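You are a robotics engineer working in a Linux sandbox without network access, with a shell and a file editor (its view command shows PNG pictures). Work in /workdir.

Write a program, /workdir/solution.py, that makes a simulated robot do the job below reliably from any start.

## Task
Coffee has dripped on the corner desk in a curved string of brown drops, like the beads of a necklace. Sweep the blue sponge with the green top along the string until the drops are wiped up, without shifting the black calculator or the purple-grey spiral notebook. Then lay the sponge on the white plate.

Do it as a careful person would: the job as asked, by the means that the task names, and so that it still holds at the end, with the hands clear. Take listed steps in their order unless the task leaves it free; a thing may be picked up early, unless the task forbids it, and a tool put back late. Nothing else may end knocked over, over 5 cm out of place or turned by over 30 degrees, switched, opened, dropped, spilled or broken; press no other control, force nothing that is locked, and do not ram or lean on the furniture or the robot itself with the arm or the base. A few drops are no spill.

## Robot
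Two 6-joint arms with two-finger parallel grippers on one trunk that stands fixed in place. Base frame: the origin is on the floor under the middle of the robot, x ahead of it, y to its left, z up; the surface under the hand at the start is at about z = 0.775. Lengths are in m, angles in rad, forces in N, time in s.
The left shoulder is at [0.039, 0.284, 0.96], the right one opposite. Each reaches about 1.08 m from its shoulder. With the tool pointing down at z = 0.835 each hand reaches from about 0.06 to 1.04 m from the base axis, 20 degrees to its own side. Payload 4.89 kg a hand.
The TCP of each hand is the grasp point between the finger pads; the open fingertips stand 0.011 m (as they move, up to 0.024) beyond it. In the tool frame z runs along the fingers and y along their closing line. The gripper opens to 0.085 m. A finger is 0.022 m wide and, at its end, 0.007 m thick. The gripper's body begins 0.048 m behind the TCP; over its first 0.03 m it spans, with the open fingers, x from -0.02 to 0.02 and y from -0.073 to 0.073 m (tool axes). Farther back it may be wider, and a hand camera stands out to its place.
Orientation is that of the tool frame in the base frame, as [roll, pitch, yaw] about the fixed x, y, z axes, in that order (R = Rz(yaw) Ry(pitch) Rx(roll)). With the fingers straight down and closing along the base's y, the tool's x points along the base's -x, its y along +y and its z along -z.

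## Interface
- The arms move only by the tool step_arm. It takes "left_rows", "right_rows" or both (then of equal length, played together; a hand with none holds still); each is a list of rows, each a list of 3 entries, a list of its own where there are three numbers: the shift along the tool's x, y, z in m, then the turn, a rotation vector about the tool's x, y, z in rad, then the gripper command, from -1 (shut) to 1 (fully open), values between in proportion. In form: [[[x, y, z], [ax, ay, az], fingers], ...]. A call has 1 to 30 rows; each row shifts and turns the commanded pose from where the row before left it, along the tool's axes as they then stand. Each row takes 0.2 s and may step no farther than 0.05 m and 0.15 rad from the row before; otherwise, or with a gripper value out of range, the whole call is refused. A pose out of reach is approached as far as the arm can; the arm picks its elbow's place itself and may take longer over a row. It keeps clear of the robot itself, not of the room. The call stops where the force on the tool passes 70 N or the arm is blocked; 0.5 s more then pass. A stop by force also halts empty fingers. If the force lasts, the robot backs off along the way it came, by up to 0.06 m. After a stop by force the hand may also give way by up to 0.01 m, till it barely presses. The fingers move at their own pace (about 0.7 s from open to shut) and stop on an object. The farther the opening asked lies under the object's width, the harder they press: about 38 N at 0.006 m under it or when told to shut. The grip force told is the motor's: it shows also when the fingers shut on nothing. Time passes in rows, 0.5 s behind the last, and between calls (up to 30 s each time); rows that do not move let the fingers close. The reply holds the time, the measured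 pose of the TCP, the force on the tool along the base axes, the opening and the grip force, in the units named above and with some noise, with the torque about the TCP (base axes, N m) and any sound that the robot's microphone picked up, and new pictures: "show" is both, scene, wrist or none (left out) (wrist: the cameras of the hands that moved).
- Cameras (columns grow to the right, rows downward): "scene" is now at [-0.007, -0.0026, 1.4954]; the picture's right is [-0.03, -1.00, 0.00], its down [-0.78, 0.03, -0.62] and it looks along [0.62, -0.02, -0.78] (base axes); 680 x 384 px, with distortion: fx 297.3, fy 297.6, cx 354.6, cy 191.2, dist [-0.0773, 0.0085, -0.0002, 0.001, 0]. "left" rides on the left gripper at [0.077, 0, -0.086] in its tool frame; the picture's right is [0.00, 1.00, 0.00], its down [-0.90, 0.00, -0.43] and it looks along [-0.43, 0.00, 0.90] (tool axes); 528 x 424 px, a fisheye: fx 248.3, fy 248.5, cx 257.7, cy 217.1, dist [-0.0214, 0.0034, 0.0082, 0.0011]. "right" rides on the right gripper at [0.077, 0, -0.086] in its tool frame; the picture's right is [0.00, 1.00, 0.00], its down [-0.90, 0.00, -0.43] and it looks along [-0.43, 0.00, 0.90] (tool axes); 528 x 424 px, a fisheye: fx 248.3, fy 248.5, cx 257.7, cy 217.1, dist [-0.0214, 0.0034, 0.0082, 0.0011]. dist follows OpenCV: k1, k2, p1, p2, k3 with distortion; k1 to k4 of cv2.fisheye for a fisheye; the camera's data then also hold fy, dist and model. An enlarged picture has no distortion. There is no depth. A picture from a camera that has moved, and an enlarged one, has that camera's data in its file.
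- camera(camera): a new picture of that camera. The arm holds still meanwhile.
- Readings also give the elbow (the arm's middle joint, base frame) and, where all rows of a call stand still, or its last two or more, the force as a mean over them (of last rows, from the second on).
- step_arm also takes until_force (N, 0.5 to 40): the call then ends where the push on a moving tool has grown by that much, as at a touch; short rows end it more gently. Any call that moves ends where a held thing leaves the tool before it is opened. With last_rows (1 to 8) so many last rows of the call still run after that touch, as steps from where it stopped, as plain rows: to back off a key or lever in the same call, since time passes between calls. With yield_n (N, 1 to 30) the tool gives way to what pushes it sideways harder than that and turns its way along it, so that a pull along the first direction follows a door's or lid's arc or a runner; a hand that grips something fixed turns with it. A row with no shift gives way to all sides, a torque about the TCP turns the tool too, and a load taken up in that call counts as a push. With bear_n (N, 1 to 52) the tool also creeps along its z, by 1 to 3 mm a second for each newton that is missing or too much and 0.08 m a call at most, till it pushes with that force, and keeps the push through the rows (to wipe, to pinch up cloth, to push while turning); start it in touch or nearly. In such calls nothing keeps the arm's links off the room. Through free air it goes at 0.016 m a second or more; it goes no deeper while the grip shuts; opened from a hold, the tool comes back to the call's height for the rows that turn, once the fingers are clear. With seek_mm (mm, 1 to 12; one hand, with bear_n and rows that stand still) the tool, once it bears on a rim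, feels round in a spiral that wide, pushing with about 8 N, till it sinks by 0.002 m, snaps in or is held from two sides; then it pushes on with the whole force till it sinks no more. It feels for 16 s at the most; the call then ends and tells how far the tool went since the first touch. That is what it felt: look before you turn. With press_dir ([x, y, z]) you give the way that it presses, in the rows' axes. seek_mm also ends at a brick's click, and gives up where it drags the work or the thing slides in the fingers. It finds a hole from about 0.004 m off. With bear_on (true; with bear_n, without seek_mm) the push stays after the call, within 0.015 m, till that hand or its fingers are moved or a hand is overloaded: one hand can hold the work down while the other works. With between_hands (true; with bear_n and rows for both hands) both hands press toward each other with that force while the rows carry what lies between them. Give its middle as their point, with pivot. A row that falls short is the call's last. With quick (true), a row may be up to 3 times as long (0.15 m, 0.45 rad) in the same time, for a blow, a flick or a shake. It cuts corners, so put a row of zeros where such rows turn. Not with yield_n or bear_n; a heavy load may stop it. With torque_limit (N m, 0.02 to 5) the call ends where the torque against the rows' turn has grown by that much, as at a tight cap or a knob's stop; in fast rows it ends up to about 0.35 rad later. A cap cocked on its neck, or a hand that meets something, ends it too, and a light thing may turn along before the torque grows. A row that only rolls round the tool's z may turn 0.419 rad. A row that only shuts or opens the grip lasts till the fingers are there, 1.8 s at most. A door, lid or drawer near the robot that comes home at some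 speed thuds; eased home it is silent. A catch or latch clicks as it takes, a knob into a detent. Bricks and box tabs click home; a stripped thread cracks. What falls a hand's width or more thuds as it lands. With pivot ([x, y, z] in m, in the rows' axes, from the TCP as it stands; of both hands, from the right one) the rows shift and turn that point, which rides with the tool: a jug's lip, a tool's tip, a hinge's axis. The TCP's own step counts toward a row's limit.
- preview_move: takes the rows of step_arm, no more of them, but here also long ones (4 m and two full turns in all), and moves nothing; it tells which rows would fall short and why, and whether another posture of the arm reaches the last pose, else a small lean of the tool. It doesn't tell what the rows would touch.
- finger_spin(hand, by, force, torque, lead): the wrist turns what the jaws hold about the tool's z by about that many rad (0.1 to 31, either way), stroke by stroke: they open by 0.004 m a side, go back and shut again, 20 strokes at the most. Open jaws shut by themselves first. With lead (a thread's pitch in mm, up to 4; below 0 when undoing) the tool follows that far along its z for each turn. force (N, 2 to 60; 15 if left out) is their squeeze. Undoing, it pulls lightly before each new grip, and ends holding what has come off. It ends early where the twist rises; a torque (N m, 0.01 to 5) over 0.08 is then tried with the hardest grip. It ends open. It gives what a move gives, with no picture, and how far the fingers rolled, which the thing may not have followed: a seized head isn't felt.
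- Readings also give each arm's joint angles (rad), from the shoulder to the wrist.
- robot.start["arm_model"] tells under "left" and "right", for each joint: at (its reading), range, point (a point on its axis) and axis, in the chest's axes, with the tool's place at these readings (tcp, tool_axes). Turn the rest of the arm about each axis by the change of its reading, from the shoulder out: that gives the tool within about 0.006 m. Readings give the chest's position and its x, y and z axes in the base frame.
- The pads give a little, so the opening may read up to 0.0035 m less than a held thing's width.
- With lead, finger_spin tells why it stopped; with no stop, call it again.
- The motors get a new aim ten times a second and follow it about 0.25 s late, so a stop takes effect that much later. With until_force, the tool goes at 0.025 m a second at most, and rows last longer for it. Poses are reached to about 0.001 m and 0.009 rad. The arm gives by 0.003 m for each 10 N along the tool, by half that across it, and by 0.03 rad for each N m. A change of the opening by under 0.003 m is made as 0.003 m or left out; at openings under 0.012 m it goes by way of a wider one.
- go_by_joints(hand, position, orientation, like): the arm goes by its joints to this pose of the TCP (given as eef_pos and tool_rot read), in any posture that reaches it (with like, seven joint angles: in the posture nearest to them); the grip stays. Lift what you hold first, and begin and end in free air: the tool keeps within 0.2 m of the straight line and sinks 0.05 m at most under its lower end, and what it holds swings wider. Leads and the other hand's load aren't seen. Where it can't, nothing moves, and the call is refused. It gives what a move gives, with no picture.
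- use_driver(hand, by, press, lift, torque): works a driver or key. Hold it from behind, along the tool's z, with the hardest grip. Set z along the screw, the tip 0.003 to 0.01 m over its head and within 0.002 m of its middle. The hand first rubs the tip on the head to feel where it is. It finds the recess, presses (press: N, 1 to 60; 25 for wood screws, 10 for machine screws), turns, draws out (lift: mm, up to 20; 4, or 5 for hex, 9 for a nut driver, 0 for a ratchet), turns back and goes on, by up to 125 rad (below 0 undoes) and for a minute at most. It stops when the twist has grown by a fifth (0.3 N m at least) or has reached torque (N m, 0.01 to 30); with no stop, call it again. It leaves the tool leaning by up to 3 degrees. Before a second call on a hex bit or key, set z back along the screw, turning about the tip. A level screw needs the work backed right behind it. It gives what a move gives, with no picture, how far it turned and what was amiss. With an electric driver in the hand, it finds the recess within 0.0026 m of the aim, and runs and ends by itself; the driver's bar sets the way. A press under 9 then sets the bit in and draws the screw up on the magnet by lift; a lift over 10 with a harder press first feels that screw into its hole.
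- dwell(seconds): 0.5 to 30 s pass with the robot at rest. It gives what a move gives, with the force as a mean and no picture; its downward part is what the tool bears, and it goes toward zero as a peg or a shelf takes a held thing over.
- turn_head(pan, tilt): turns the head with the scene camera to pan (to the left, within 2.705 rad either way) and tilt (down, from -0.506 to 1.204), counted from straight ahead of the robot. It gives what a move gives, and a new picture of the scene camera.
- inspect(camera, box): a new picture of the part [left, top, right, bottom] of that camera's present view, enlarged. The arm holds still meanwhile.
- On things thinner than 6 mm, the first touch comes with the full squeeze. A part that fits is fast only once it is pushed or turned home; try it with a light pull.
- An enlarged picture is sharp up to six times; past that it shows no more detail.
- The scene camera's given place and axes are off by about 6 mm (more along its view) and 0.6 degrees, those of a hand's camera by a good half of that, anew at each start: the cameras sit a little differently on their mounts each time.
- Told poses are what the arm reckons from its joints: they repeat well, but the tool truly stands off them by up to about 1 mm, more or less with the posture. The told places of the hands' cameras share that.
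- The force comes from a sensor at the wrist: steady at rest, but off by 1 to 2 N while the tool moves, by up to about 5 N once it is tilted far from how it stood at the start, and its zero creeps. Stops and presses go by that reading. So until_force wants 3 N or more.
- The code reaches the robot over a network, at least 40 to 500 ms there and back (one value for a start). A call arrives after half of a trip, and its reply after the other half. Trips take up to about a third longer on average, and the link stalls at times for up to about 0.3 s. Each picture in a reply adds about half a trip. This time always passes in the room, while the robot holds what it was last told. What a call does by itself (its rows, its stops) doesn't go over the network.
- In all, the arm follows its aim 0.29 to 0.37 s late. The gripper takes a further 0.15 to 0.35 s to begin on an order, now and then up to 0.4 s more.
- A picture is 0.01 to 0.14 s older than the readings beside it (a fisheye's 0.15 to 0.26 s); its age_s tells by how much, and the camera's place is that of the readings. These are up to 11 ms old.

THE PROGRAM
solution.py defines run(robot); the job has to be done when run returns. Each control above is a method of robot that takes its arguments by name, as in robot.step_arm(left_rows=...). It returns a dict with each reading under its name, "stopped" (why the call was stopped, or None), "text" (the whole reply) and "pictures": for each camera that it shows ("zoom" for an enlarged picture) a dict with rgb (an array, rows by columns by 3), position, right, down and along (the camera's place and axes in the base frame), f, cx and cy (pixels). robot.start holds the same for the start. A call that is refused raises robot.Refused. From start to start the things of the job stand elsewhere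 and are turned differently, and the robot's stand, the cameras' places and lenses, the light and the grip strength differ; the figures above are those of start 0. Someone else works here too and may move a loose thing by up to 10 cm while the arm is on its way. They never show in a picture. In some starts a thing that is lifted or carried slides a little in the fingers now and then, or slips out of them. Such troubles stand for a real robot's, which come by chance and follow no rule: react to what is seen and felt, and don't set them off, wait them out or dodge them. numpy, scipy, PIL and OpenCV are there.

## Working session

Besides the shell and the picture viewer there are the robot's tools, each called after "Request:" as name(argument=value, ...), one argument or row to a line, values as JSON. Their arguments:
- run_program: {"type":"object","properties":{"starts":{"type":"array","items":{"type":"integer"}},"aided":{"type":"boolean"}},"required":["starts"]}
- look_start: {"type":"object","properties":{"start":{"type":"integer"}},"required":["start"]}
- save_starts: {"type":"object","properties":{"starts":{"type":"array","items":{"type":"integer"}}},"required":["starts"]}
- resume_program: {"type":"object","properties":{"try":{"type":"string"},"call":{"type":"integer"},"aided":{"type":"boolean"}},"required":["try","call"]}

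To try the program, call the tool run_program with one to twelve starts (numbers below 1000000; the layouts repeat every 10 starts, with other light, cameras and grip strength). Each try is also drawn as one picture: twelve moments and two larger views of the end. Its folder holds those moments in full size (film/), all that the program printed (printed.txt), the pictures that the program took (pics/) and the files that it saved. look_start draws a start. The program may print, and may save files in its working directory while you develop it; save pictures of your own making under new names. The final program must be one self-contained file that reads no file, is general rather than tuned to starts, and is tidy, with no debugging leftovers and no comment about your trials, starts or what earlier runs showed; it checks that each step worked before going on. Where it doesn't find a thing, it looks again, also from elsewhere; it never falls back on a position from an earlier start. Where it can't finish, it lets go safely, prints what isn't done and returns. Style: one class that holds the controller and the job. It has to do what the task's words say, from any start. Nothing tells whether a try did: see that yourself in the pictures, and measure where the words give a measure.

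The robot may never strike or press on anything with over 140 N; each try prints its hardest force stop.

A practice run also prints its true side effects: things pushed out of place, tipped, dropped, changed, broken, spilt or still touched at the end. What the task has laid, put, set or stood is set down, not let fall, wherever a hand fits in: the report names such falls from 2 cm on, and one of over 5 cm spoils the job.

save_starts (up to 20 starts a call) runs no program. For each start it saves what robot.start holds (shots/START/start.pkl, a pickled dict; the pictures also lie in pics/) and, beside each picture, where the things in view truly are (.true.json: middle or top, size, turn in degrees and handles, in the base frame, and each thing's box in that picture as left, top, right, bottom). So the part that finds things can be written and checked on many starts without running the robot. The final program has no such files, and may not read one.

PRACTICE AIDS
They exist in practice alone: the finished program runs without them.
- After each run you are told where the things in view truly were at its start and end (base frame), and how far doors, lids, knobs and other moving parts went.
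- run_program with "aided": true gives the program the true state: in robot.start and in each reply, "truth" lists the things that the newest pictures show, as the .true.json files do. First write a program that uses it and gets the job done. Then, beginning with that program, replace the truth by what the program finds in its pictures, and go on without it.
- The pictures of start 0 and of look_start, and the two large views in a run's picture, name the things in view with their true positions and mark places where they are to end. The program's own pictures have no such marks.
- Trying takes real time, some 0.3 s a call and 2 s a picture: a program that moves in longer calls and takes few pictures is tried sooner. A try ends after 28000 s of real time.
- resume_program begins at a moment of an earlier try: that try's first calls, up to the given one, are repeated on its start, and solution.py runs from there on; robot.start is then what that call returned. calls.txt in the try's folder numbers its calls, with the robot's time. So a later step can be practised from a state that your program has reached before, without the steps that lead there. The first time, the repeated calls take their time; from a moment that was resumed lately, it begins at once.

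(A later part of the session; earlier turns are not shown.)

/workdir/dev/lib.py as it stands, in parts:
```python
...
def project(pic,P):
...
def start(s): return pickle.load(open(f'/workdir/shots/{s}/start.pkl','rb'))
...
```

View /tmp/a.png

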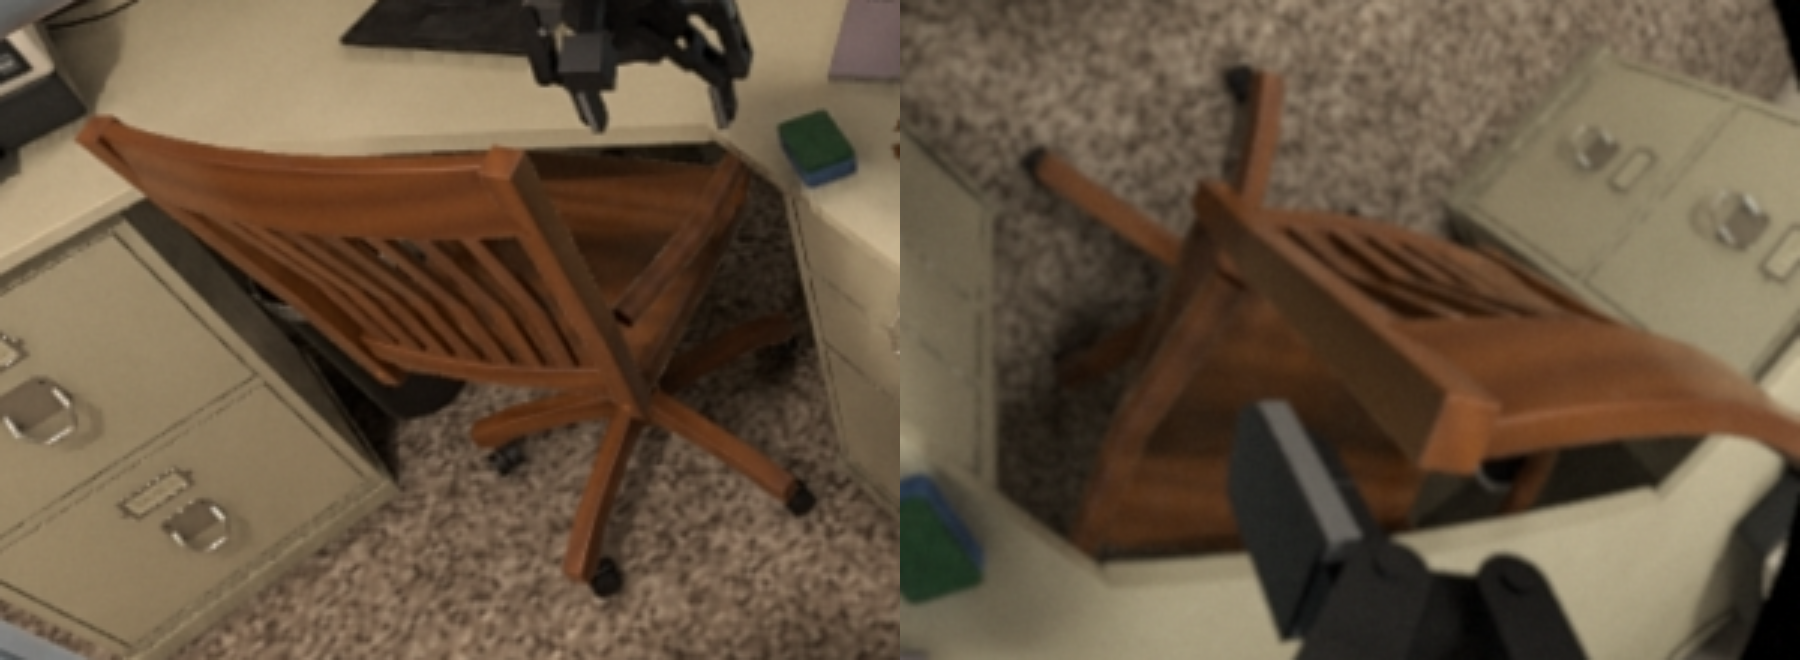

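```bash
cd /workdir/dev; python3 -c "
from lib import *
from scipy.optimize import least_squares
d=start(0)['pictures']
r=least_squares(lambda P:np.r_[project(d['scene'],P)-[199,134.3],project(d['left'],P)-[417.3,256.7]],[0.6,0.4,0.9]);print(r.x,r.fun)
"
```

```text
[0.55462545 0.35704636 1.01578585] [2.87492304 3.06230254 1.42277734 1.04632165]
```

```bash
cd /workdir/dev; python3 -c "
from lib import *
ims=[]
for s in (0,10,4,14,5,15,7,17):
    p=start(s)['pictures']['left'];print(s,p['position'])
    ims.append(cv2.resize(p['rgb'][:,:,::-1],None,fx=1,fy=1))
cv2.imwrite('/tmp/a.png',np.vstack([np.hstack(ims[:4]),np.hstack(ims[4:])]))
"
```

```text
0 [0.4416 0.2122 1.1688]
10 [0.503  0.3016 1.1066]
4 [0.525  0.3121 1.1442]
14 [0.4479 0.1972 1.1715]
5 [0.4468 0.2006 1.1705]
15 [0.45   0.1901 1.1419]
7 [0.5502 0.2824 1.0732]
17 [0.3024 0.6241 1.143 ]
```

View /tmp/a.png

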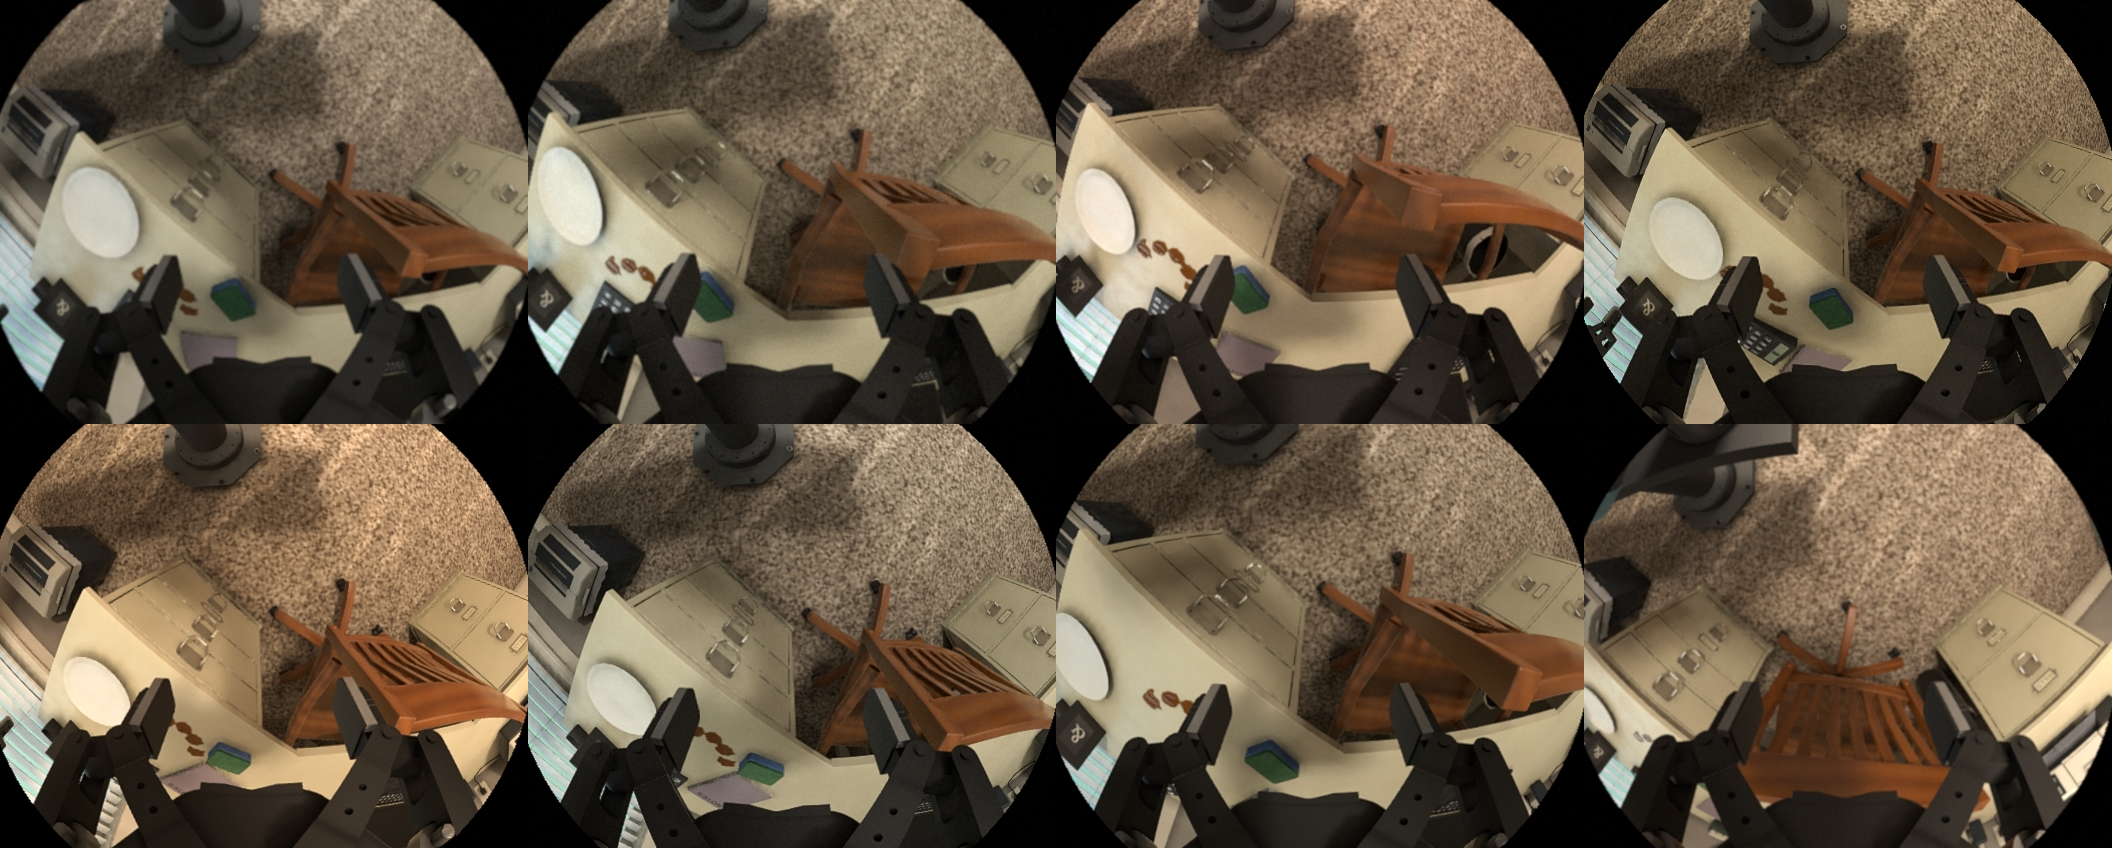

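```bash
cd /workdir/dev; python3 -c "
from lib import *
from scipy.optimize import least_squares
obs={0:(417,257),10:(394,243),4:(368,205),14:(430,247)}
pic={s:start(s)['pictures']['left'] for s in obs}
r=least_squares(lambda P:np.concatenate([project(pic[s],P)-obs[s] for s in obs]),[0.6,0.4,0.9]);print(r.x,r.fun)
print(project(start(0)['pictures']['scene'],r.x))
for s,d in ((5,(0.071,0)),(15,(0.071,0)),(7,(0.035,0.035))): print(s,project(start(s)['pictures']['left'],r.x+[*d,0]))
"
```

```text
[0.60146783 0.41475681 0.95059315] [-0.27261609  0.10284044 -0.18618991  0.61188923  2.90257746 -3.3639747
 -3.92522918  3.45138571]
[195.65518073 144.67621987]
5 [407.54593046 293.84332061]
15 [423.30012141 304.66538525]
7 [465.18330822 248.2400111 ]
```

```bash
cd /workdir; cat > dev/v1.py <<'E'
import cv2
import numpy as np
from scipy import ndimage, optimize
from scipy.spatial.transform import Rotation

DESK = 0.775
CELL = 0.0015
GRID = 720
UP = np.array([0.0, 0.0, 1.0])


class Unfinished(Exception):
    pass


class WipeJob:
    def __init__(self, robot):
        self.robot = robot
        self.now = robot.start
        self.hand, self.other = "left", "right"
        self.opening = {"left": 0.085, "right": 0.085}
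        self.mount = {name: np.zeros(6) for name in ("scene", "left", "right")}
        self.centre_map((0.8, 0.0))

    def pose(self, hand=None):
        hand = hand or self.hand
        return (np.array(self.now[hand + "_eef_pos"]),
                Rotation.from_euler("xyz", self.now[hand + "_tool_rot"]).as_matrix())

    @staticmethod
    def frame(yaw, lean=0.0, cant=0.0):
        return Rotation.from_euler("yxz", [np.pi - lean, cant, yaw]).as_matrix()

    def links(self, place, axes, hand=None):
        model = self.robot.start["arm_model"][hand or self.hand]
        point, axis = np.array(model["point"]), np.array(model["axis"])
        across = lambda v, n: np.linalg.norm(np.cross(v, n))
        upper, fore = across(point[3] - point[1], axis[1]), across(point[4] - point[3], axis[1])
        link = across(point[6] - point[5], axis[6])
        tool = abs((model["tcp"] - point[5]) @ axis[6])
        offset = (model["tcp"] - point[0]) @ axis[1]
        base = point[0] + self.now["chest position"]
        wrist = np.asarray(place) - tool * axes[:, 2]
        arm = wrist - base
        heading = np.arctan2(arm[..., 1], arm[..., 0]) - np.arcsin(offset / np.hypot(arm[..., 0], arm[..., 1]))
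        normal = np.stack([-np.sin(heading), np.cos(heading), 0 * heading], -1)
        ahead = np.cross(axes[:, 2], normal)
        knee = wrist - link * ahead / np.linalg.norm(ahead, axis=-1, keepdims=True)
        span = knee - base - offset * normal
        length = np.linalg.norm(span, axis=-1, keepdims=True)
        along = np.minimum((length ** 2 + upper ** 2 - fore ** 2) / (2 * length), upper)
        elbow = base + (along * span + np.sqrt(upper ** 2 - along ** 2) * np.cross(span, normal)) / length
        return dict(spare=upper + fore - length[..., 0], shoulder=base + offset * normal,
                    upper_end=elbow + offset * normal, elbow=elbow, fore_end=base + span, knee=knee, wrist=wrist)

    def move(self, *poses, hand=None, step=0.04, **options):
        hand = hand or self.hand
        place, axes = self.pose(hand)
        rows = []
        for goal, goal_axes in poses:
            turn = Rotation.from_matrix(axes.T @ goal_axes).as_rotvec()
            count = int(max(np.linalg.norm(goal - place) / step, np.linalg.norm(turn) / 0.12)) + 1
            for _ in range(count):
                rows.append([(axes.T @ (goal - place) / count).tolist(), (turn / count).tolist(),
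                             self.opening[hand] / 0.0425 - 1])
                axes = axes @ Rotation.from_rotvec(turn / count).as_matrix()
            place = goal
        for first in range(0, len(rows), 30):
            self.now = self.robot.step_arm(**{hand + "_rows": rows[first:first + 30]}, **options)
            if self.now["stopped"]:
                return False
        return True

    def centre_map(self, middle):
        self.origin = np.asarray(middle) - CELL * GRID / 2
        self.cells = self.origin + CELL * np.moveaxis(np.indices((GRID, GRID)), 0, -1)

    def shoot(self, camera, box=None):
        if box is None:
            picture = self.robot.camera(camera=camera)["pictures"][camera]
        else:
            picture = self.robot.inspect(camera=camera, box=box)["pictures"]["zoom"]
        return dict(picture, camera=camera)

    def eye(self, picture, mount=None):
        mount = self.mount[picture["camera"]] if mount is None else mount
        axes = np.column_stack([picture[name] for name in ("right", "down", "along")])
        return picture["position"] + axes @ mount[:3], axes @ Rotation.from_rotvec(mount[3:]).as_matrix()

    def project(self, picture, points):
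        place, axes = self.eye(picture)
        x, y, z = np.moveaxis((points - place) @ axes, -1, 0)
        k = picture.get("dist")
        if picture.get("model") == "fisheye":
            radius = np.hypot(x, y) + 1e-9
            angle = np.arctan2(radius, z)
            scale = angle * np.polyval([k[3], k[2], k[1], k[0], 1], angle ** 2) / radius
            x, y = x * scale, y * scale
        else:
            x, y = x / np.maximum(z, 1e-3), y / np.maximum(z, 1e-3)
            if k is not None:
                r2 = np.minimum(x * x + y * y, 3.0)
                scale = np.polyval([k[4], k[1], k[0], 1], r2)
                x, y = (x * scale + 2 * k[2] * x * y + k[3] * (r2 + 2 * x * x),
                        y * scale + 2 * k[3] * x * y + k[2] * (r2 + 2 * y * y))
        return np.stack([picture["cx"] + picture["f"] * x, picture["cy"] + picture.get("fy", picture["f"]) * y], -1)

    def top_view(self, picture, height=DESK):
        pixels = self.project(picture, np.dstack([self.cells, np.full((GRID, GRID), height)]))
        rgb = cv2.GaussianBlur(picture["rgb"].astype(np.float32), (0, 0), 0.6)
        return cv2.remap(rgb, pixels.astype(np.float32), None, cv2.INTER_LINEAR)

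    @staticmethod
    def grow(mask, by):
        return cv2.distanceTransform((~mask).astype(np.uint8), cv2.DIST_L2, 5) * CELL <= by

    @staticmethod
    def blobs(mask, least):
        count, labels, stats, _ = cv2.connectedComponentsWithStats(mask.astype(np.uint8))
        order = 1 + np.argsort(-stats[1:, cv2.CC_STAT_AREA])
        return [labels == n for n in order if stats[n, cv2.CC_STAT_AREA] * CELL ** 2 >= least]

    def find_drops(self, view):
        red, green, blue = np.moveaxis(view, -1, 0)
        brown = (blue < 0.5 * red) & (green < 0.8 * red) & (red > 30)
        drops = np.zeros_like(brown)
        for blob in self.blobs(ndimage.binary_fill_holes(brown), 1e-4):
            ring = self.grow(blob, 0.012) & ~self.grow(blob, 0.006) & ~brown
            pale = (green > 1.6 * np.median(green[blob])) & (green > 0.8 * red)
            if blob.sum() * CELL ** 2 < 0.02 and ring.any() and pale[ring].mean() > 0.7:
                drops |= blob
        groups = self.blobs(self.grow(drops, 0.035), 0)
        return max((group & drops for group in groups), key=np.sum, default=drops)

    def view_pose(self, target, yaw, height):
        """The most upright pose within easy reach whose camera looks at the target from that height."""
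        for back in np.arange(0.02, 0.3, 0.01):
            for lean in (0.0, 0.1, 0.2, 0.3):
                axes = self.frame(yaw, lean)
                eye = np.array([target[0] - back * np.cos(yaw), target[1] - back * np.sin(yaw), DESK + height])
                place = eye - axes @ [0.077, 0.0, -0.086]
                if abs(np.arctan2(back, height) - lean - 0.15) < 0.2 and self.links(place, axes)["spare"] > 0.025:
                    return place, axes
        raise Unfinished("no view")
E
cd dev; cat > t4.py <<'E'
from lib import *
from v1 import *
import types,time
ims=[]
for s in range(20):
    st=start(s);j=WipeJob(types.SimpleNamespace(start=st))
    p=dict(st['pictures']['scene'],camera='scene');t=time.time()
    v=j.top_view(p);m=j.find_drops(v)
    c=j.cells[m].mean(0)
    print(s,m.sum()*CELL**2,c,time.time()-t,[np.round(j.view_pose(c,y,h)[0],3) for y,h in ((-1.0,.3),(0.3,.3),(-.3,.2))])
l=j.links(*j.pose());print(l,st['left_elbow'])
print(j.frame(0.3,0.2)[:,2],j.frame(0,0,0.2)[:,2],j.frame(0,0))
E
python3 t4.py
```

```text
0 0.005586750000000001 [0.83200745 0.0109259 ] 0.11037659645080566 [array([ 0.844, -0.008,  1.006]), array([0.844, 0.015, 1.006]), array([ 0.882, -0.005,  0.906])]
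1 0.00565875 [0.72715964 0.08342028] 0.09003853797912598 [array([0.758, 0.035, 0.989]), array([0.782, 0.1  , 0.989]), array([0.782, 0.067, 0.889])]
2 0.00597375 [0.78483785 0.05033616] 0.08314800262451172 [array([ 0.82 , -0.005,  0.997]), array([0.847, 0.07 , 0.997]), array([0.839, 0.033, 0.889])]
3 0.0062865 [0.87040659 0.04356603] 0.07310676574707031 [array([0.881, 0.028, 1.016]), array([0.879, 0.046, 1.016]), array([0.902, 0.034, 0.906])]
4 0.00564525 [0.83270108 0.0077511 ] 0.07405614852905273 [array([ 0.845, -0.011,  1.006]), array([0.845, 0.011, 1.006]), array([ 0.883, -0.008,  0.906])]
5 0.00630675 [0.91462879 0.02156885] 0.0971376895904541 [array([0.892, 0.056, 1.016]), array([0.856, 0.004, 1.016]), array([0.923, 0.019, 0.916])]
6 0.0063022500000000006 [0.81731132 0.08978151] 0.09808945655822754 [array([0.847, 0.043, 0.997]), array([0.87 , 0.106, 0.997]), array([0.872, 0.073, 0.889])]
7 0.00545175 [0.84375691 0.04686277] 0.06612706184387207 [array([0.856, 0.028, 1.006]), array([0.865, 0.054, 1.006]), array([0.894, 0.031, 0.906])]
8 0.0050895 [ 0.85195027 -0.03877255] 0.06084752082824707 [array([ 0.851, -0.038,  1.016]), array([ 0.822, -0.048,  1.016]), array([ 0.88 , -0.047,  0.916])]
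9 0.0057105 [0.8676643  0.04983274] 0.0703282356262207 [array([0.878, 0.034, 1.016]), array([0.886, 0.055, 1.016]), array([0.908, 0.037, 0.906])]
10 0.00541575 [0.80966618 0.0100108 ] 0.06007790565490723 [array([ 0.833, -0.026,  1.006]), array([0.85 , 0.023, 1.006]), array([ 0.853, -0.003,  0.897])]
11 0.005418 [0.75167421 0.09253841] 0.06314563751220703 [array([0.782, 0.045, 0.989]), array([0.806, 0.109, 0.989]), array([0.806, 0.076, 0.889])]
12 0.00591075 [0.77274876 0.05856053] 0.07910299301147461 [array([0.804, 0.011, 0.989]), array([0.827, 0.075, 0.989]), array([0.827, 0.042, 0.889])]
13 0.0067185000000000005 [0.85421701 0.04778248] 0.24060440063476562 [array([0.861, 0.037, 1.006]), array([0.866, 0.051, 1.006]), array([0.904, 0.032, 0.906])]
14 0.00552375 [0.81235682 0.00907515] 0.09278750419616699 [array([ 0.835, -0.027,  1.006]), array([0.853, 0.022, 1.006]), array([ 0.856, -0.004,  0.897])]
15 0.00559575 [0.8979421  0.02374005] 0.06967020034790039 [array([0.887, 0.041, 1.016]), array([0.868, 0.015, 1.016]), array([0.916, 0.018, 0.916])]
16 0.006363 [0.81002157 0.09914533] 0.08895063400268555 [array([0.845, 0.044, 0.997]), array([0.872, 0.118, 0.997]), array([0.864, 0.082, 0.889])]
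17 0.00599625 [0.83376942 0.05882871] 0.11077260971069336 [array([0.857, 0.023, 1.006]), array([0.874, 0.071, 1.006]), array([0.877, 0.045, 0.897])]
18 0.005904 [ 0.83774295 -0.01499085] 0.1114194393157959 [array([ 0.848, -0.031,  1.016]), array([ 0.846, -0.012,  1.016]), array([ 0.869, -0.025,  0.906])]
19 0.00438075 [0.84333667 0.05674191] 0.06771135330200195 [array([0.861, 0.029, 1.006]), array([0.874, 0.066, 1.006]), array([0.894, 0.041, 0.906])]
{'spare': np.float64(0.19397577451136883), 'shoulder': array([0.06815648, 0.2860498 , 0.9598    ]), 'upper_end': array([0.22295025, 0.29559817, 1.35555898]), 'elbow': array([0.21469378, 0.42944837, 1.35555898]), 'fore_end': array([0.59727877, 0.45304791, 1.27344406]), 'knee': array([0.60553524, 0.31919771, 1.27344406]), 'wrist': array([0.70538418, 0.32535684, 1.27324797])} [0.2151, 0.4229, 1.3559]
[ 0.18979606  0.0587108  -0.98006658] [ 1.22464680e-16  1.98669331e-01 -9.80066578e-01] [[-1.0000000e+00  0.0000000e+00  1.2246468e-16]
 [ 0.0000000e+00  1.0000000e+00  0.0000000e+00]
 [-1.2246468e-16  0.0000000e+00 -1.0000000e+00]]
```

```bash
cd /workdir; cat dev/v1.py > solution.py; cat >> solution.py <<'E'

import pickle
def run(robot):
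    j=WipeJob(robot);data={}
    def T(n,r=None):
        r=r or j.now
        tr=r['truth'];tr=tr['things'] if isinstance(tr,dict) else tr
        return {t['name']:t for t in tr}.get(n)
    def shot(name,cam,box=None):
        r=robot.camera(camera=cam) if box is None else robot.inspect(camera=cam,box=box)
        data[name]=dict(r['pictures']['zoom' if box else cam],camera=cam,now={k:v for k,v in j.now.items() if k not in('pictures','truth')},truth=r.get('truth'))
        return r
    def log(tag):
        n=j.now;h='left';print(tag,n['clock'],n[h+'_eef_pos'],'F',n[h+'_ft_force'],'w',n[h+'_grip_width'],n[h+'_grasp_force'],n['stopped'])
    p,R=j.pose('right');j.move((np.array([p[0],p[1],1.1]),R),(np.array([0.38,-0.42,1.1]),j.frame(0)),hand='right')
    p,R=j.pose();j.move((np.array([p[0],p[1],max(p[2],1.08)]),R))
    robot.turn_head(pan=0.0,tilt=0.7)
    r=shot('scene','scene');pic=data['scene']
    c=j.cells[j.find_drops(j.top_view(pic))].mean(0)
    px=j.project(pic,np.array([[c[0]+a,c[1]+b,DESK] for a in(-0.33,0.3) for b in (-0.35,0.3)]))
    box=[*np.floor(px.min(0)).astype(int).tolist(),*np.ceil(px.max(0)).astype(int).tolist()];print(box)
    shot('zoom0','scene',box)
    for i,(y,h) in enumerate(((0.35,.28),(-1.0,.28),(-.3,.2))):
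        j.move(j.view_pose(c,y,h));r=shot(f'v{i}','left')
    r=shot('zoom1','scene',box);plate=T('side plate',r)['centre']
    for k in range(3):
        sp=T('sponge',r) or sp;s=np.array(sp['centre']);K=np.array(sp['corners'])[:,:2]
        if k and np.linalg.norm(s-old)<0.004: break
        if k: print('SPONGE MOVED',old,s)
        old=s
        e=max((K[1]-K[0],K[2]-K[1]),key=np.linalg.norm);yaw=np.arctan(e[1]/e[0])
        g=np.array([s[0],s[1],0.806])
        for cant in (0,-0.1,-0.15,-0.2,0.1,0.15,0.2):
            R=j.frame(yaw,0.3,cant);g=np.array([s[0],s[1],0.806+abs(cant)*0.02])-0.012*np.array([R[0,2],R[1,2],0])
            if min(j.links(g,R)['spare'],j.links(g-0.1*R[:,2],R)['spare'])>0.015: break
        print('cant',cant)
        j.move((g-0.1*R[:,2],R));r=shot(f'hover{k}','left')
    j.move((g-0.04*R[:,2],R));j.move((g,R),step=0.01,until_force=6);log('down');r=shot('down','left');print(T('sponge',r))
    j.opening['left']=0.042;j.move((g,R),(g,R),(g,R),(g,R));log('shut');shot('shut','left')
    j.move((g+0.045*UP,R));log('lift');shot('lift','left');r=shot('zoom2','scene',box)
    R=j.frame(-0.4,0.3,cant);q=np.array([c[0]-0.02,c[1]+0.02,0.85])
    j.move((q,R),(q-0.033*UP,R));j.move((q-0.06*UP,R),step=0.004,until_force=3);log('touch')
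    j.now=robot.step_arm(left_rows=[[[0,0,0],[0,0,0],0.042/0.0425-1]]*6,bear_n=6,press_dir=(-R[2]).tolist());log('bear');r=shot('press','left');print(T('sponge',r))
    j.move((q,R));log('lift');r=shot('zoom3','scene',box);print(plate,T('side plate',r)['centre']);plate=T('side plate',r)['centre']
    R=j.frame(-0.6,0.3,cant);q=np.array([plate[0],plate[1],0.85]);j.move((q,R));log('over');shot('over','left');r=shot('zoom4','scene',box)
    plate=T('side plate',r)['centre'];print(plate);q=np.array([plate[0],plate[1],0.85])
    j.move((q,R),(q-0.02*UP,R));j.move((q-0.05*UP,R),step=0.004,until_force=3);log('set')
    j.opening['left']=0.085;p,R=j.pose();j.move((p,R),(p,R),(p,R),(p,R));j.move((p-0.1*R[:,2],R));shot('left','left');j.move((p-0.15*R[:,2]+0.05*UP,R));shot('zoom5','scene',box)
    pickle.dump(data,open('data.pkl','wb'))
E
```

```text
(no output)
```

Request:
run_program(
  starts=[20,21,22,23,24,25,26,27,28,29],
  aided=true,
)

```text
start 20: the program ran to its end; ended at 50 s after 38 calls; force stops 0; side effects: spare sponge3 was laid on the spill, not wiped over it; picture: runs/004_start20/film.png
truly, at the start (base frame, m): sponge middle [0.822, 0.16, 0.791]; side plate middle [0.617, -0.109, 0.785], turned -110.0 degrees; calculator middle [0.93, -0.112, 0.793], turned -134.0 degrees; spiral notebook middle [1.071, 0.074, 0.781], turned -95.0 degrees; small frame middle [0.881, -0.342, 0.842], turned -150.0 degrees; calculator plus key middle [0.85, -0.096, 0.791], slid to -0.0 (shut 0.0, open 0.003); calculator minus key middle [0.87, -0.116, 0.795], slid to -0.0 (shut 0.0, open 0.003); calculator times key middle [0.891, -0.135, 0.799], slid to -0.0 (shut 0.0, open 0.003); calculator divide key middle [0.912, -0.155, 0.803], slid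 to -0.0 (shut 0.0, open 0.003); calculator equals key middle [0.87, -0.075, 0.791], slid to -0.0 (shut 0.0, open 0.003); calculator three key middle [0.89, -0.095, 0.795], slid to -0.0 (shut 0.0, open 0.003); card holder middle [0.859, -0.435, 0.8], turned -150.0 degrees; calculator six key middle [0.911, -0.114, 0.799], slid to -0.0 (shut 0.0, open 0.003); calculator nine key middle [0.932, -0.134, 0.803], slid to -0.0 (shut 0.0, open 0.003); calculator zero key middle [0.89, -0.054, 0.791], slid to -0.0 (shut 0.0, open 0.003); calculator two key middle [0.91, -0.074, 0.795], slid to -0.0 (shut 0.0, open 0.003)
truly, at the end (base frame, m): sponge middle [0.62, -0.112, 0.797]; side plate middle [0.617, -0.109, 0.785], turned -110.0 degrees; calculator middle [0.93, -0.112, 0.793], turned -134.0 degrees; spiral notebook middle [1.071, 0.074, 0.781], turned -95.0 degrees; calculator plus key middle [0.85, -0.096, 0.791], slid to -0.0 (shut 0.0, open 0.003); calculator minus key middle [0.87, -0.116, 0.795], slid to -0.0 (shut 0.0, open 0.003); calculator equals key middle [0.87, -0.075, 0.791], slid to -0.0 (shut 0.0, open 0.003); calculator three key middle [0.89, -0.095, 0.795], slid to -0.0 (shut 0.0, open 0.003); calculator times key middle [0.891, -0.135, 0.799], slid to -0.0 (shut 0.0, open 0.003); calculator zero key middle [0.89, -0.054, 0.791], slid to -0.0 (shut 0.0, open 0.003); calculator six key middle [0.911, -0.114, 0.799], slid to -0.0 (shut 0.0, open 0.003); calculator divide key middle [0.912, -0.155, 0.803], slid to -0.0 (shut 0.0, open 0.003); calculator clear key middle [0.91, -0.033, 0.791], slid to -0.0 (shut 0.0, open 0.003); calculator nine key middle [0.932, -0.134, 0.803], slid to -0.0 (shut 0.0, open 0.003); small frame middle [0.881, -0.342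, 0.842], turned -150.0 degrees; calculator eight key middle [0.952, -0.113, 0.803], slid to -0.0 (shut 0.0, open 0.003)
truly, parts that move: calculator plus key slides from 0 (shut) to 3 (open) mm: -0 at the start, -0 to -0 on the way, -0 at the end; calculator minus key slides from 0 (shut) to 3 (open) mm: -0 at the start, -0 to -0 on the way, -0 at the end; calculator times key slides from 0 (shut) to 3 (open) mm: -0 at the start, -0 to -0 on the way, -0 at the end; calculator divide key slides from 0 (shut) to 3 (open) mm: -0 at the start, -0 to -0 on the way, -0 at the end; calculator equals key slides from 0 (shut) to 3 (open) mm: -0 at the start, -0 to -0 on the way, -0 at the end; calculator three key slides from 0 (shut) to 3 (open) mm: -0 at the start, -0 to -0 on the way, -0 at the end; calculator six key slides from 0 (shut) to 3 (open) mm: -0 at the start, -0 to -0 on the way, -0 at the end; calculator nine key slides from 0 (shut) to 3 (open) mm: -0 at the start, -0 to -0 on the way, -0 at the end
[227, 153, 475, 288]
cant 0
down 23.4 [0.819, 0.1583, 0.8061] F [0.2, 0.3, -0.3] w 0.0852 0.1 None
{'name': 'sponge', 'centre': [0.822, 0.16, 0.791], 'corners': [[0.875, 0.153, 0.804], [0.848, 0.207, 0.778], [0.768, 0.166, 0.778], [0.795, 0.113, 0.778]], 'top_z': 0.807}
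shut 25.6 [0.8189, 0.158, 0.8082] F [-0.6, -0.3, 4.5] w 0.0428 7.7 None
lift 28.0 [0.819, 0.1581, 0.8489] F [0.2, 0.5, -1.2] w 0.0428 5.9 None
touch 33.1 [0.7998, 0.0552, 0.8124] F [-0.4, 0.1, 1.9] w 0.0428 6.5 stopped in row 4 (left hand): the force on the tool changed by as much as was asked; the commanded pose now lies on the row's line, as far along as the tool got
bear 35.3 [0.7999, 0.055, 0.8093] F [-0.1, -0.1, 4.4] w 0.0432 6.9 None
{'name': 'sponge', 'centre': [0.804, 0.053, 0.791], 'corners': [[0.832, 0.007, 0.779], [0.857, 0.064, 0.779], [0.776, 0.099, 0.779], [0.751, 0.042, 0.779]], 'top_z': 0.807}
lift 37.1 [0.7994, 0.0549, 0.8486] F [-0.2, 0.0, 0.1] w 0.0428 6.5 None
[0.617, -0.109, 0.785] [0.617, -0.109, 0.785]
over 39.8 [0.6167, -0.1086, 0.8491] F [0.0, 0.1, 0.5] w 0.0428 6.1 None
[0.617, -0.109, 0.785]
set 43.9 [0.6169, -0.109, 0.8184] F [-0.5, -0.2, 2.2] w 0.0428 6.9 stopped in row 5 (left hand): the force on the tool changed by as much as was asked; the commanded pose now lies on the row's line, as far along as the tool got

start 21: the program ran to its end; ended at 40 s after 38 calls; force stops 0; side effects: spare sponge3 was laid on the spill, not wiped over it; picture: runs/004_start21/film.png
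truly, at the start (base frame, m): sponge middle [0.878, 0.262, 0.791]; side plate middle [0.624, -0.153, 0.785], turned 7.0 degrees; calculator middle [0.942, -0.109, 0.793], turned 41.0 degrees; spiral notebook middle [1.001, 0.127, 0.781], turned -21.0 degrees; small frame middle [0.81, -0.271, 0.842], turned -150.0 degrees; card holder middle [0.788, -0.364, 0.8], turned -150.0 degrees; calculator seven key middle [0.898, -0.124, 0.803], slid to -0.0 (shut 0.0, open 0.003); calculator four key middle [0.917, -0.146, 0.799], slid to -0.0 (shut 0.0, open 0.003); calculator eight key middle [0.92, -0.105, 0.803], slid to -0.0 (shut 0.0, open 0.003)
truly, at the end (base frame, m): sponge middle [0.627, -0.155, 0.797]; side plate middle [0.624, -0.153, 0.785], turned 7.0 degrees; calculator middle [0.942, -0.109, 0.793], turned 41.0 degrees; spiral notebook middle [1.001, 0.127, 0.781], turned -21.0 degrees; small frame middle [0.81, -0.271, 0.842], turned -150.0 degrees; card holder middle [0.788, -0.364, 0.8], turned -150.0 degrees; calculator four key middle [0.917, -0.146, 0.799], slid to -0.0 (shut 0.0, open 0.003); calculator one key middle [0.935, -0.168, 0.795], slid to -0.0 (shut 0.0, open 0.003); calculator nine key middle [0.942, -0.087, 0.803], slid to -0.0 (shut 0.0, open 0.003); blind slat ten middle [0.785, -0.541, 1.09], turned to 50.0 degrees (shut 0.0, open 68.0); blind slat eleven middle [0.785, -0.541, 1.133], turned to 50.0 degrees (shut 0.0, open 68.0); blind slat nine middle [0.785, -0.541, 1.046], turned to 50.0 degrees (shut 0.0, open 68.0); right pedestal top drawer middle [0.71, -0.006, 0.619], slid to 0.0 (shut 0.0, open 0.332); calculator two key middle [0.957, -0.149, 0.795], slid to -0.0 (shut 0.0, open 0.003); blind slat twelve middle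 [0.785, -0.541, 1.176], turned to 50.0 degrees (shut 0.0, open 68.0); calculator clear key middle [0.954, -0.19, 0.791], slid to -0.0 (shut 0.0, open 0.003)
truly, parts that move: calculator seven key slides from 0 (shut) to 3 (open) mm: -0 at the start, -0 to -0 on the way, -0 at the end; calculator four key slides from 0 (shut) to 3 (open) mm: -0 at the start, -0 to -0 on the way, -0 at the end; calculator eight key slides from 0 (shut) to 3 (open) mm: -0 at the start, -0 to -0 on the way, -0 at the end; blind slat ten turns from 0 (shut) to 68 (open) degrees: 50 at the start, 50 to 50 on the way, 50 at the end; blind slat eleven turns from 0 (shut) to 68 (open) degrees: 50 at the start, 50 to 50 on the way, 50 at the end; blind slat nine turns from 0 (shut) to 68 (open) degrees: 50 at the start, 50 to 50 on the way, 50 at the end; blind slat twelve turns from 0 (shut) to 68 (open) degrees: 50 at the start, 50 to 50 on the way, 50 at the end; blind slat eight turns from 0 (shut) to 68 (open) degrees: 50 at the start, 50 to 50 on the way, 50 at the end
[189, 164, 472, 326]
cant 0
down 19.3 [0.8751, 0.2645, 0.806] F [-0.6, 0.9, 0.1] w 0.0851 0.0 None
{'name': 'sponge', 'centre': [0.878, 0.262, 0.791], 'corners': [[0.9, 0.212, 0.778], [0.932, 0.263, 0.778], [0.857, 0.311, 0.792], [0.824, 0.261, 0.778]], 'top_z': 0.807}
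shut 21.0 [0.8755, 0.2638, 0.8083] F [-1.1, 1.4, 4.1] w 0.0444 7.6 None
lift 22.3 [0.8749, 0.2643, 0.8481] F [-0.6, 0.8, -0.2] w 0.0437 5.2 None
touch 26.1 [0.7133, 0.1027, 0.8114] F [-0.1, 0.9, 1.6] w 0.0441 6.0 stopped in row 4 (left hand): the force on the tool changed by as much as was asked; the commanded pose now lies on the row's line, as far along as the tool got
bear 28.1 [0.7132, 0.1025, 0.8085] F [-0.3, -0.3, 3.9] w 0.0441 7.2 None
{'name': 'sponge', 'centre': [0.718, 0.1, 0.791], 'corners': [[0.746, 0.055, 0.779], [0.77, 0.111, 0.778], [0.69, 0.146, 0.778], [0.665, 0.09, 0.779]], 'top_z': 0.807}
lift 29.4 [0.7132, 0.1027, 0.8479] F [-0.2, 0.3, -0.2] w 0.0437 6.1 None
[0.624, -0.153, 0.785] [0.624, -0.153, 0.785]
over 31.6 [0.6252, -0.1542, 0.8504] F [0.0, 1.1, -0.7] w 0.0437 6.0 None
[0.624, -0.153, 0.785]
set 34.8 [0.6238, -0.1528, 0.8179] F [-0.2, 0.1, 1.1] w 0.0441 6.3 stopped in row 6 (left hand): the force on the tool changed by as much as was asked; the commanded pose now lies on the row's line, as far along as the tool got

start 22: the program ran to its end; ended at 55 s after 38 calls; force stops 0; side effects: spare sponge3 was laid on the spill, not wiped over it; picture: runs/004_start22/film.png
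truly, at the start (base frame, m): sponge middle [0.918, 0.223, 0.791]; side plate middle [0.599, -0.098, 0.785], turned 149.0 degrees; calculator middle [1.024, -0.085, 0.793], turned -128.0 degrees; spiral notebook middle [1.085, 0.124, 0.781], turned -147.0 degrees; small frame middle [0.845, -0.306, 0.842], turned -150.0 degrees; card holder middle [0.824, -0.399, 0.8], turned -150.0 degrees; blind slat eight middle [0.821, -0.576, 1.003], turned to 50.0 degrees (shut 0.0, open 68.0); blind slat nine middle [0.821, -0.576, 1.046], turned to 50.0 degrees (shut 0.0, open 68.0); blind slat seven middle [0.821, -0.576, 0.96], turned to 50.0 degrees (shut 0.0, open 68.0); blind slat ten middle [0.821, -0.576, 1.09], turned to 50.0 degrees (shut 0.0, open 68.0); blind slat six middle [0.821, -0.576, 0.916], turned to 50.0 degrees (shut 0.0, open 68.0); blind slat eleven middle [0.821, -0.576, 1.133], turned to 50.0 degrees (shut 0.0, open 68.0); blind slat five middle [0.821, -0.576, 0.873], turned to 50.0 degrees (shut 0.0, open 68.0); blind slat twelve middle [0.821, -0.576, 1.176], turned to 50.0 degrees (shut 0.0, open 68.0); blind slat four middle [0.821, -0.576, 0.83], turned to 50.0 degrees (shut 0.0, open 68.0); blind slat thirteen middle [0.821, -0.576, 1.219], turned to 50.0 degrees (shut 0.0, open 68.0)
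truly, at the end (base frame, m): sponge middle [0.601, -0.1, 0.797]; side plate middle [0.599, -0.098, 0.785], turned 149.0 degrees; calculator middle [1.024, -0.085, 0.793], turned -128.0 degrees; spiral notebook middle [1.085, 0.124, 0.781], turned -147.0 degrees; small frame middle [0.845, -0.306, 0.842], turned -150.0 degrees; right pedestal top drawer middle [0.745, -0.041, 0.619], slid to 0.0 (shut 0.0, open 0.332)
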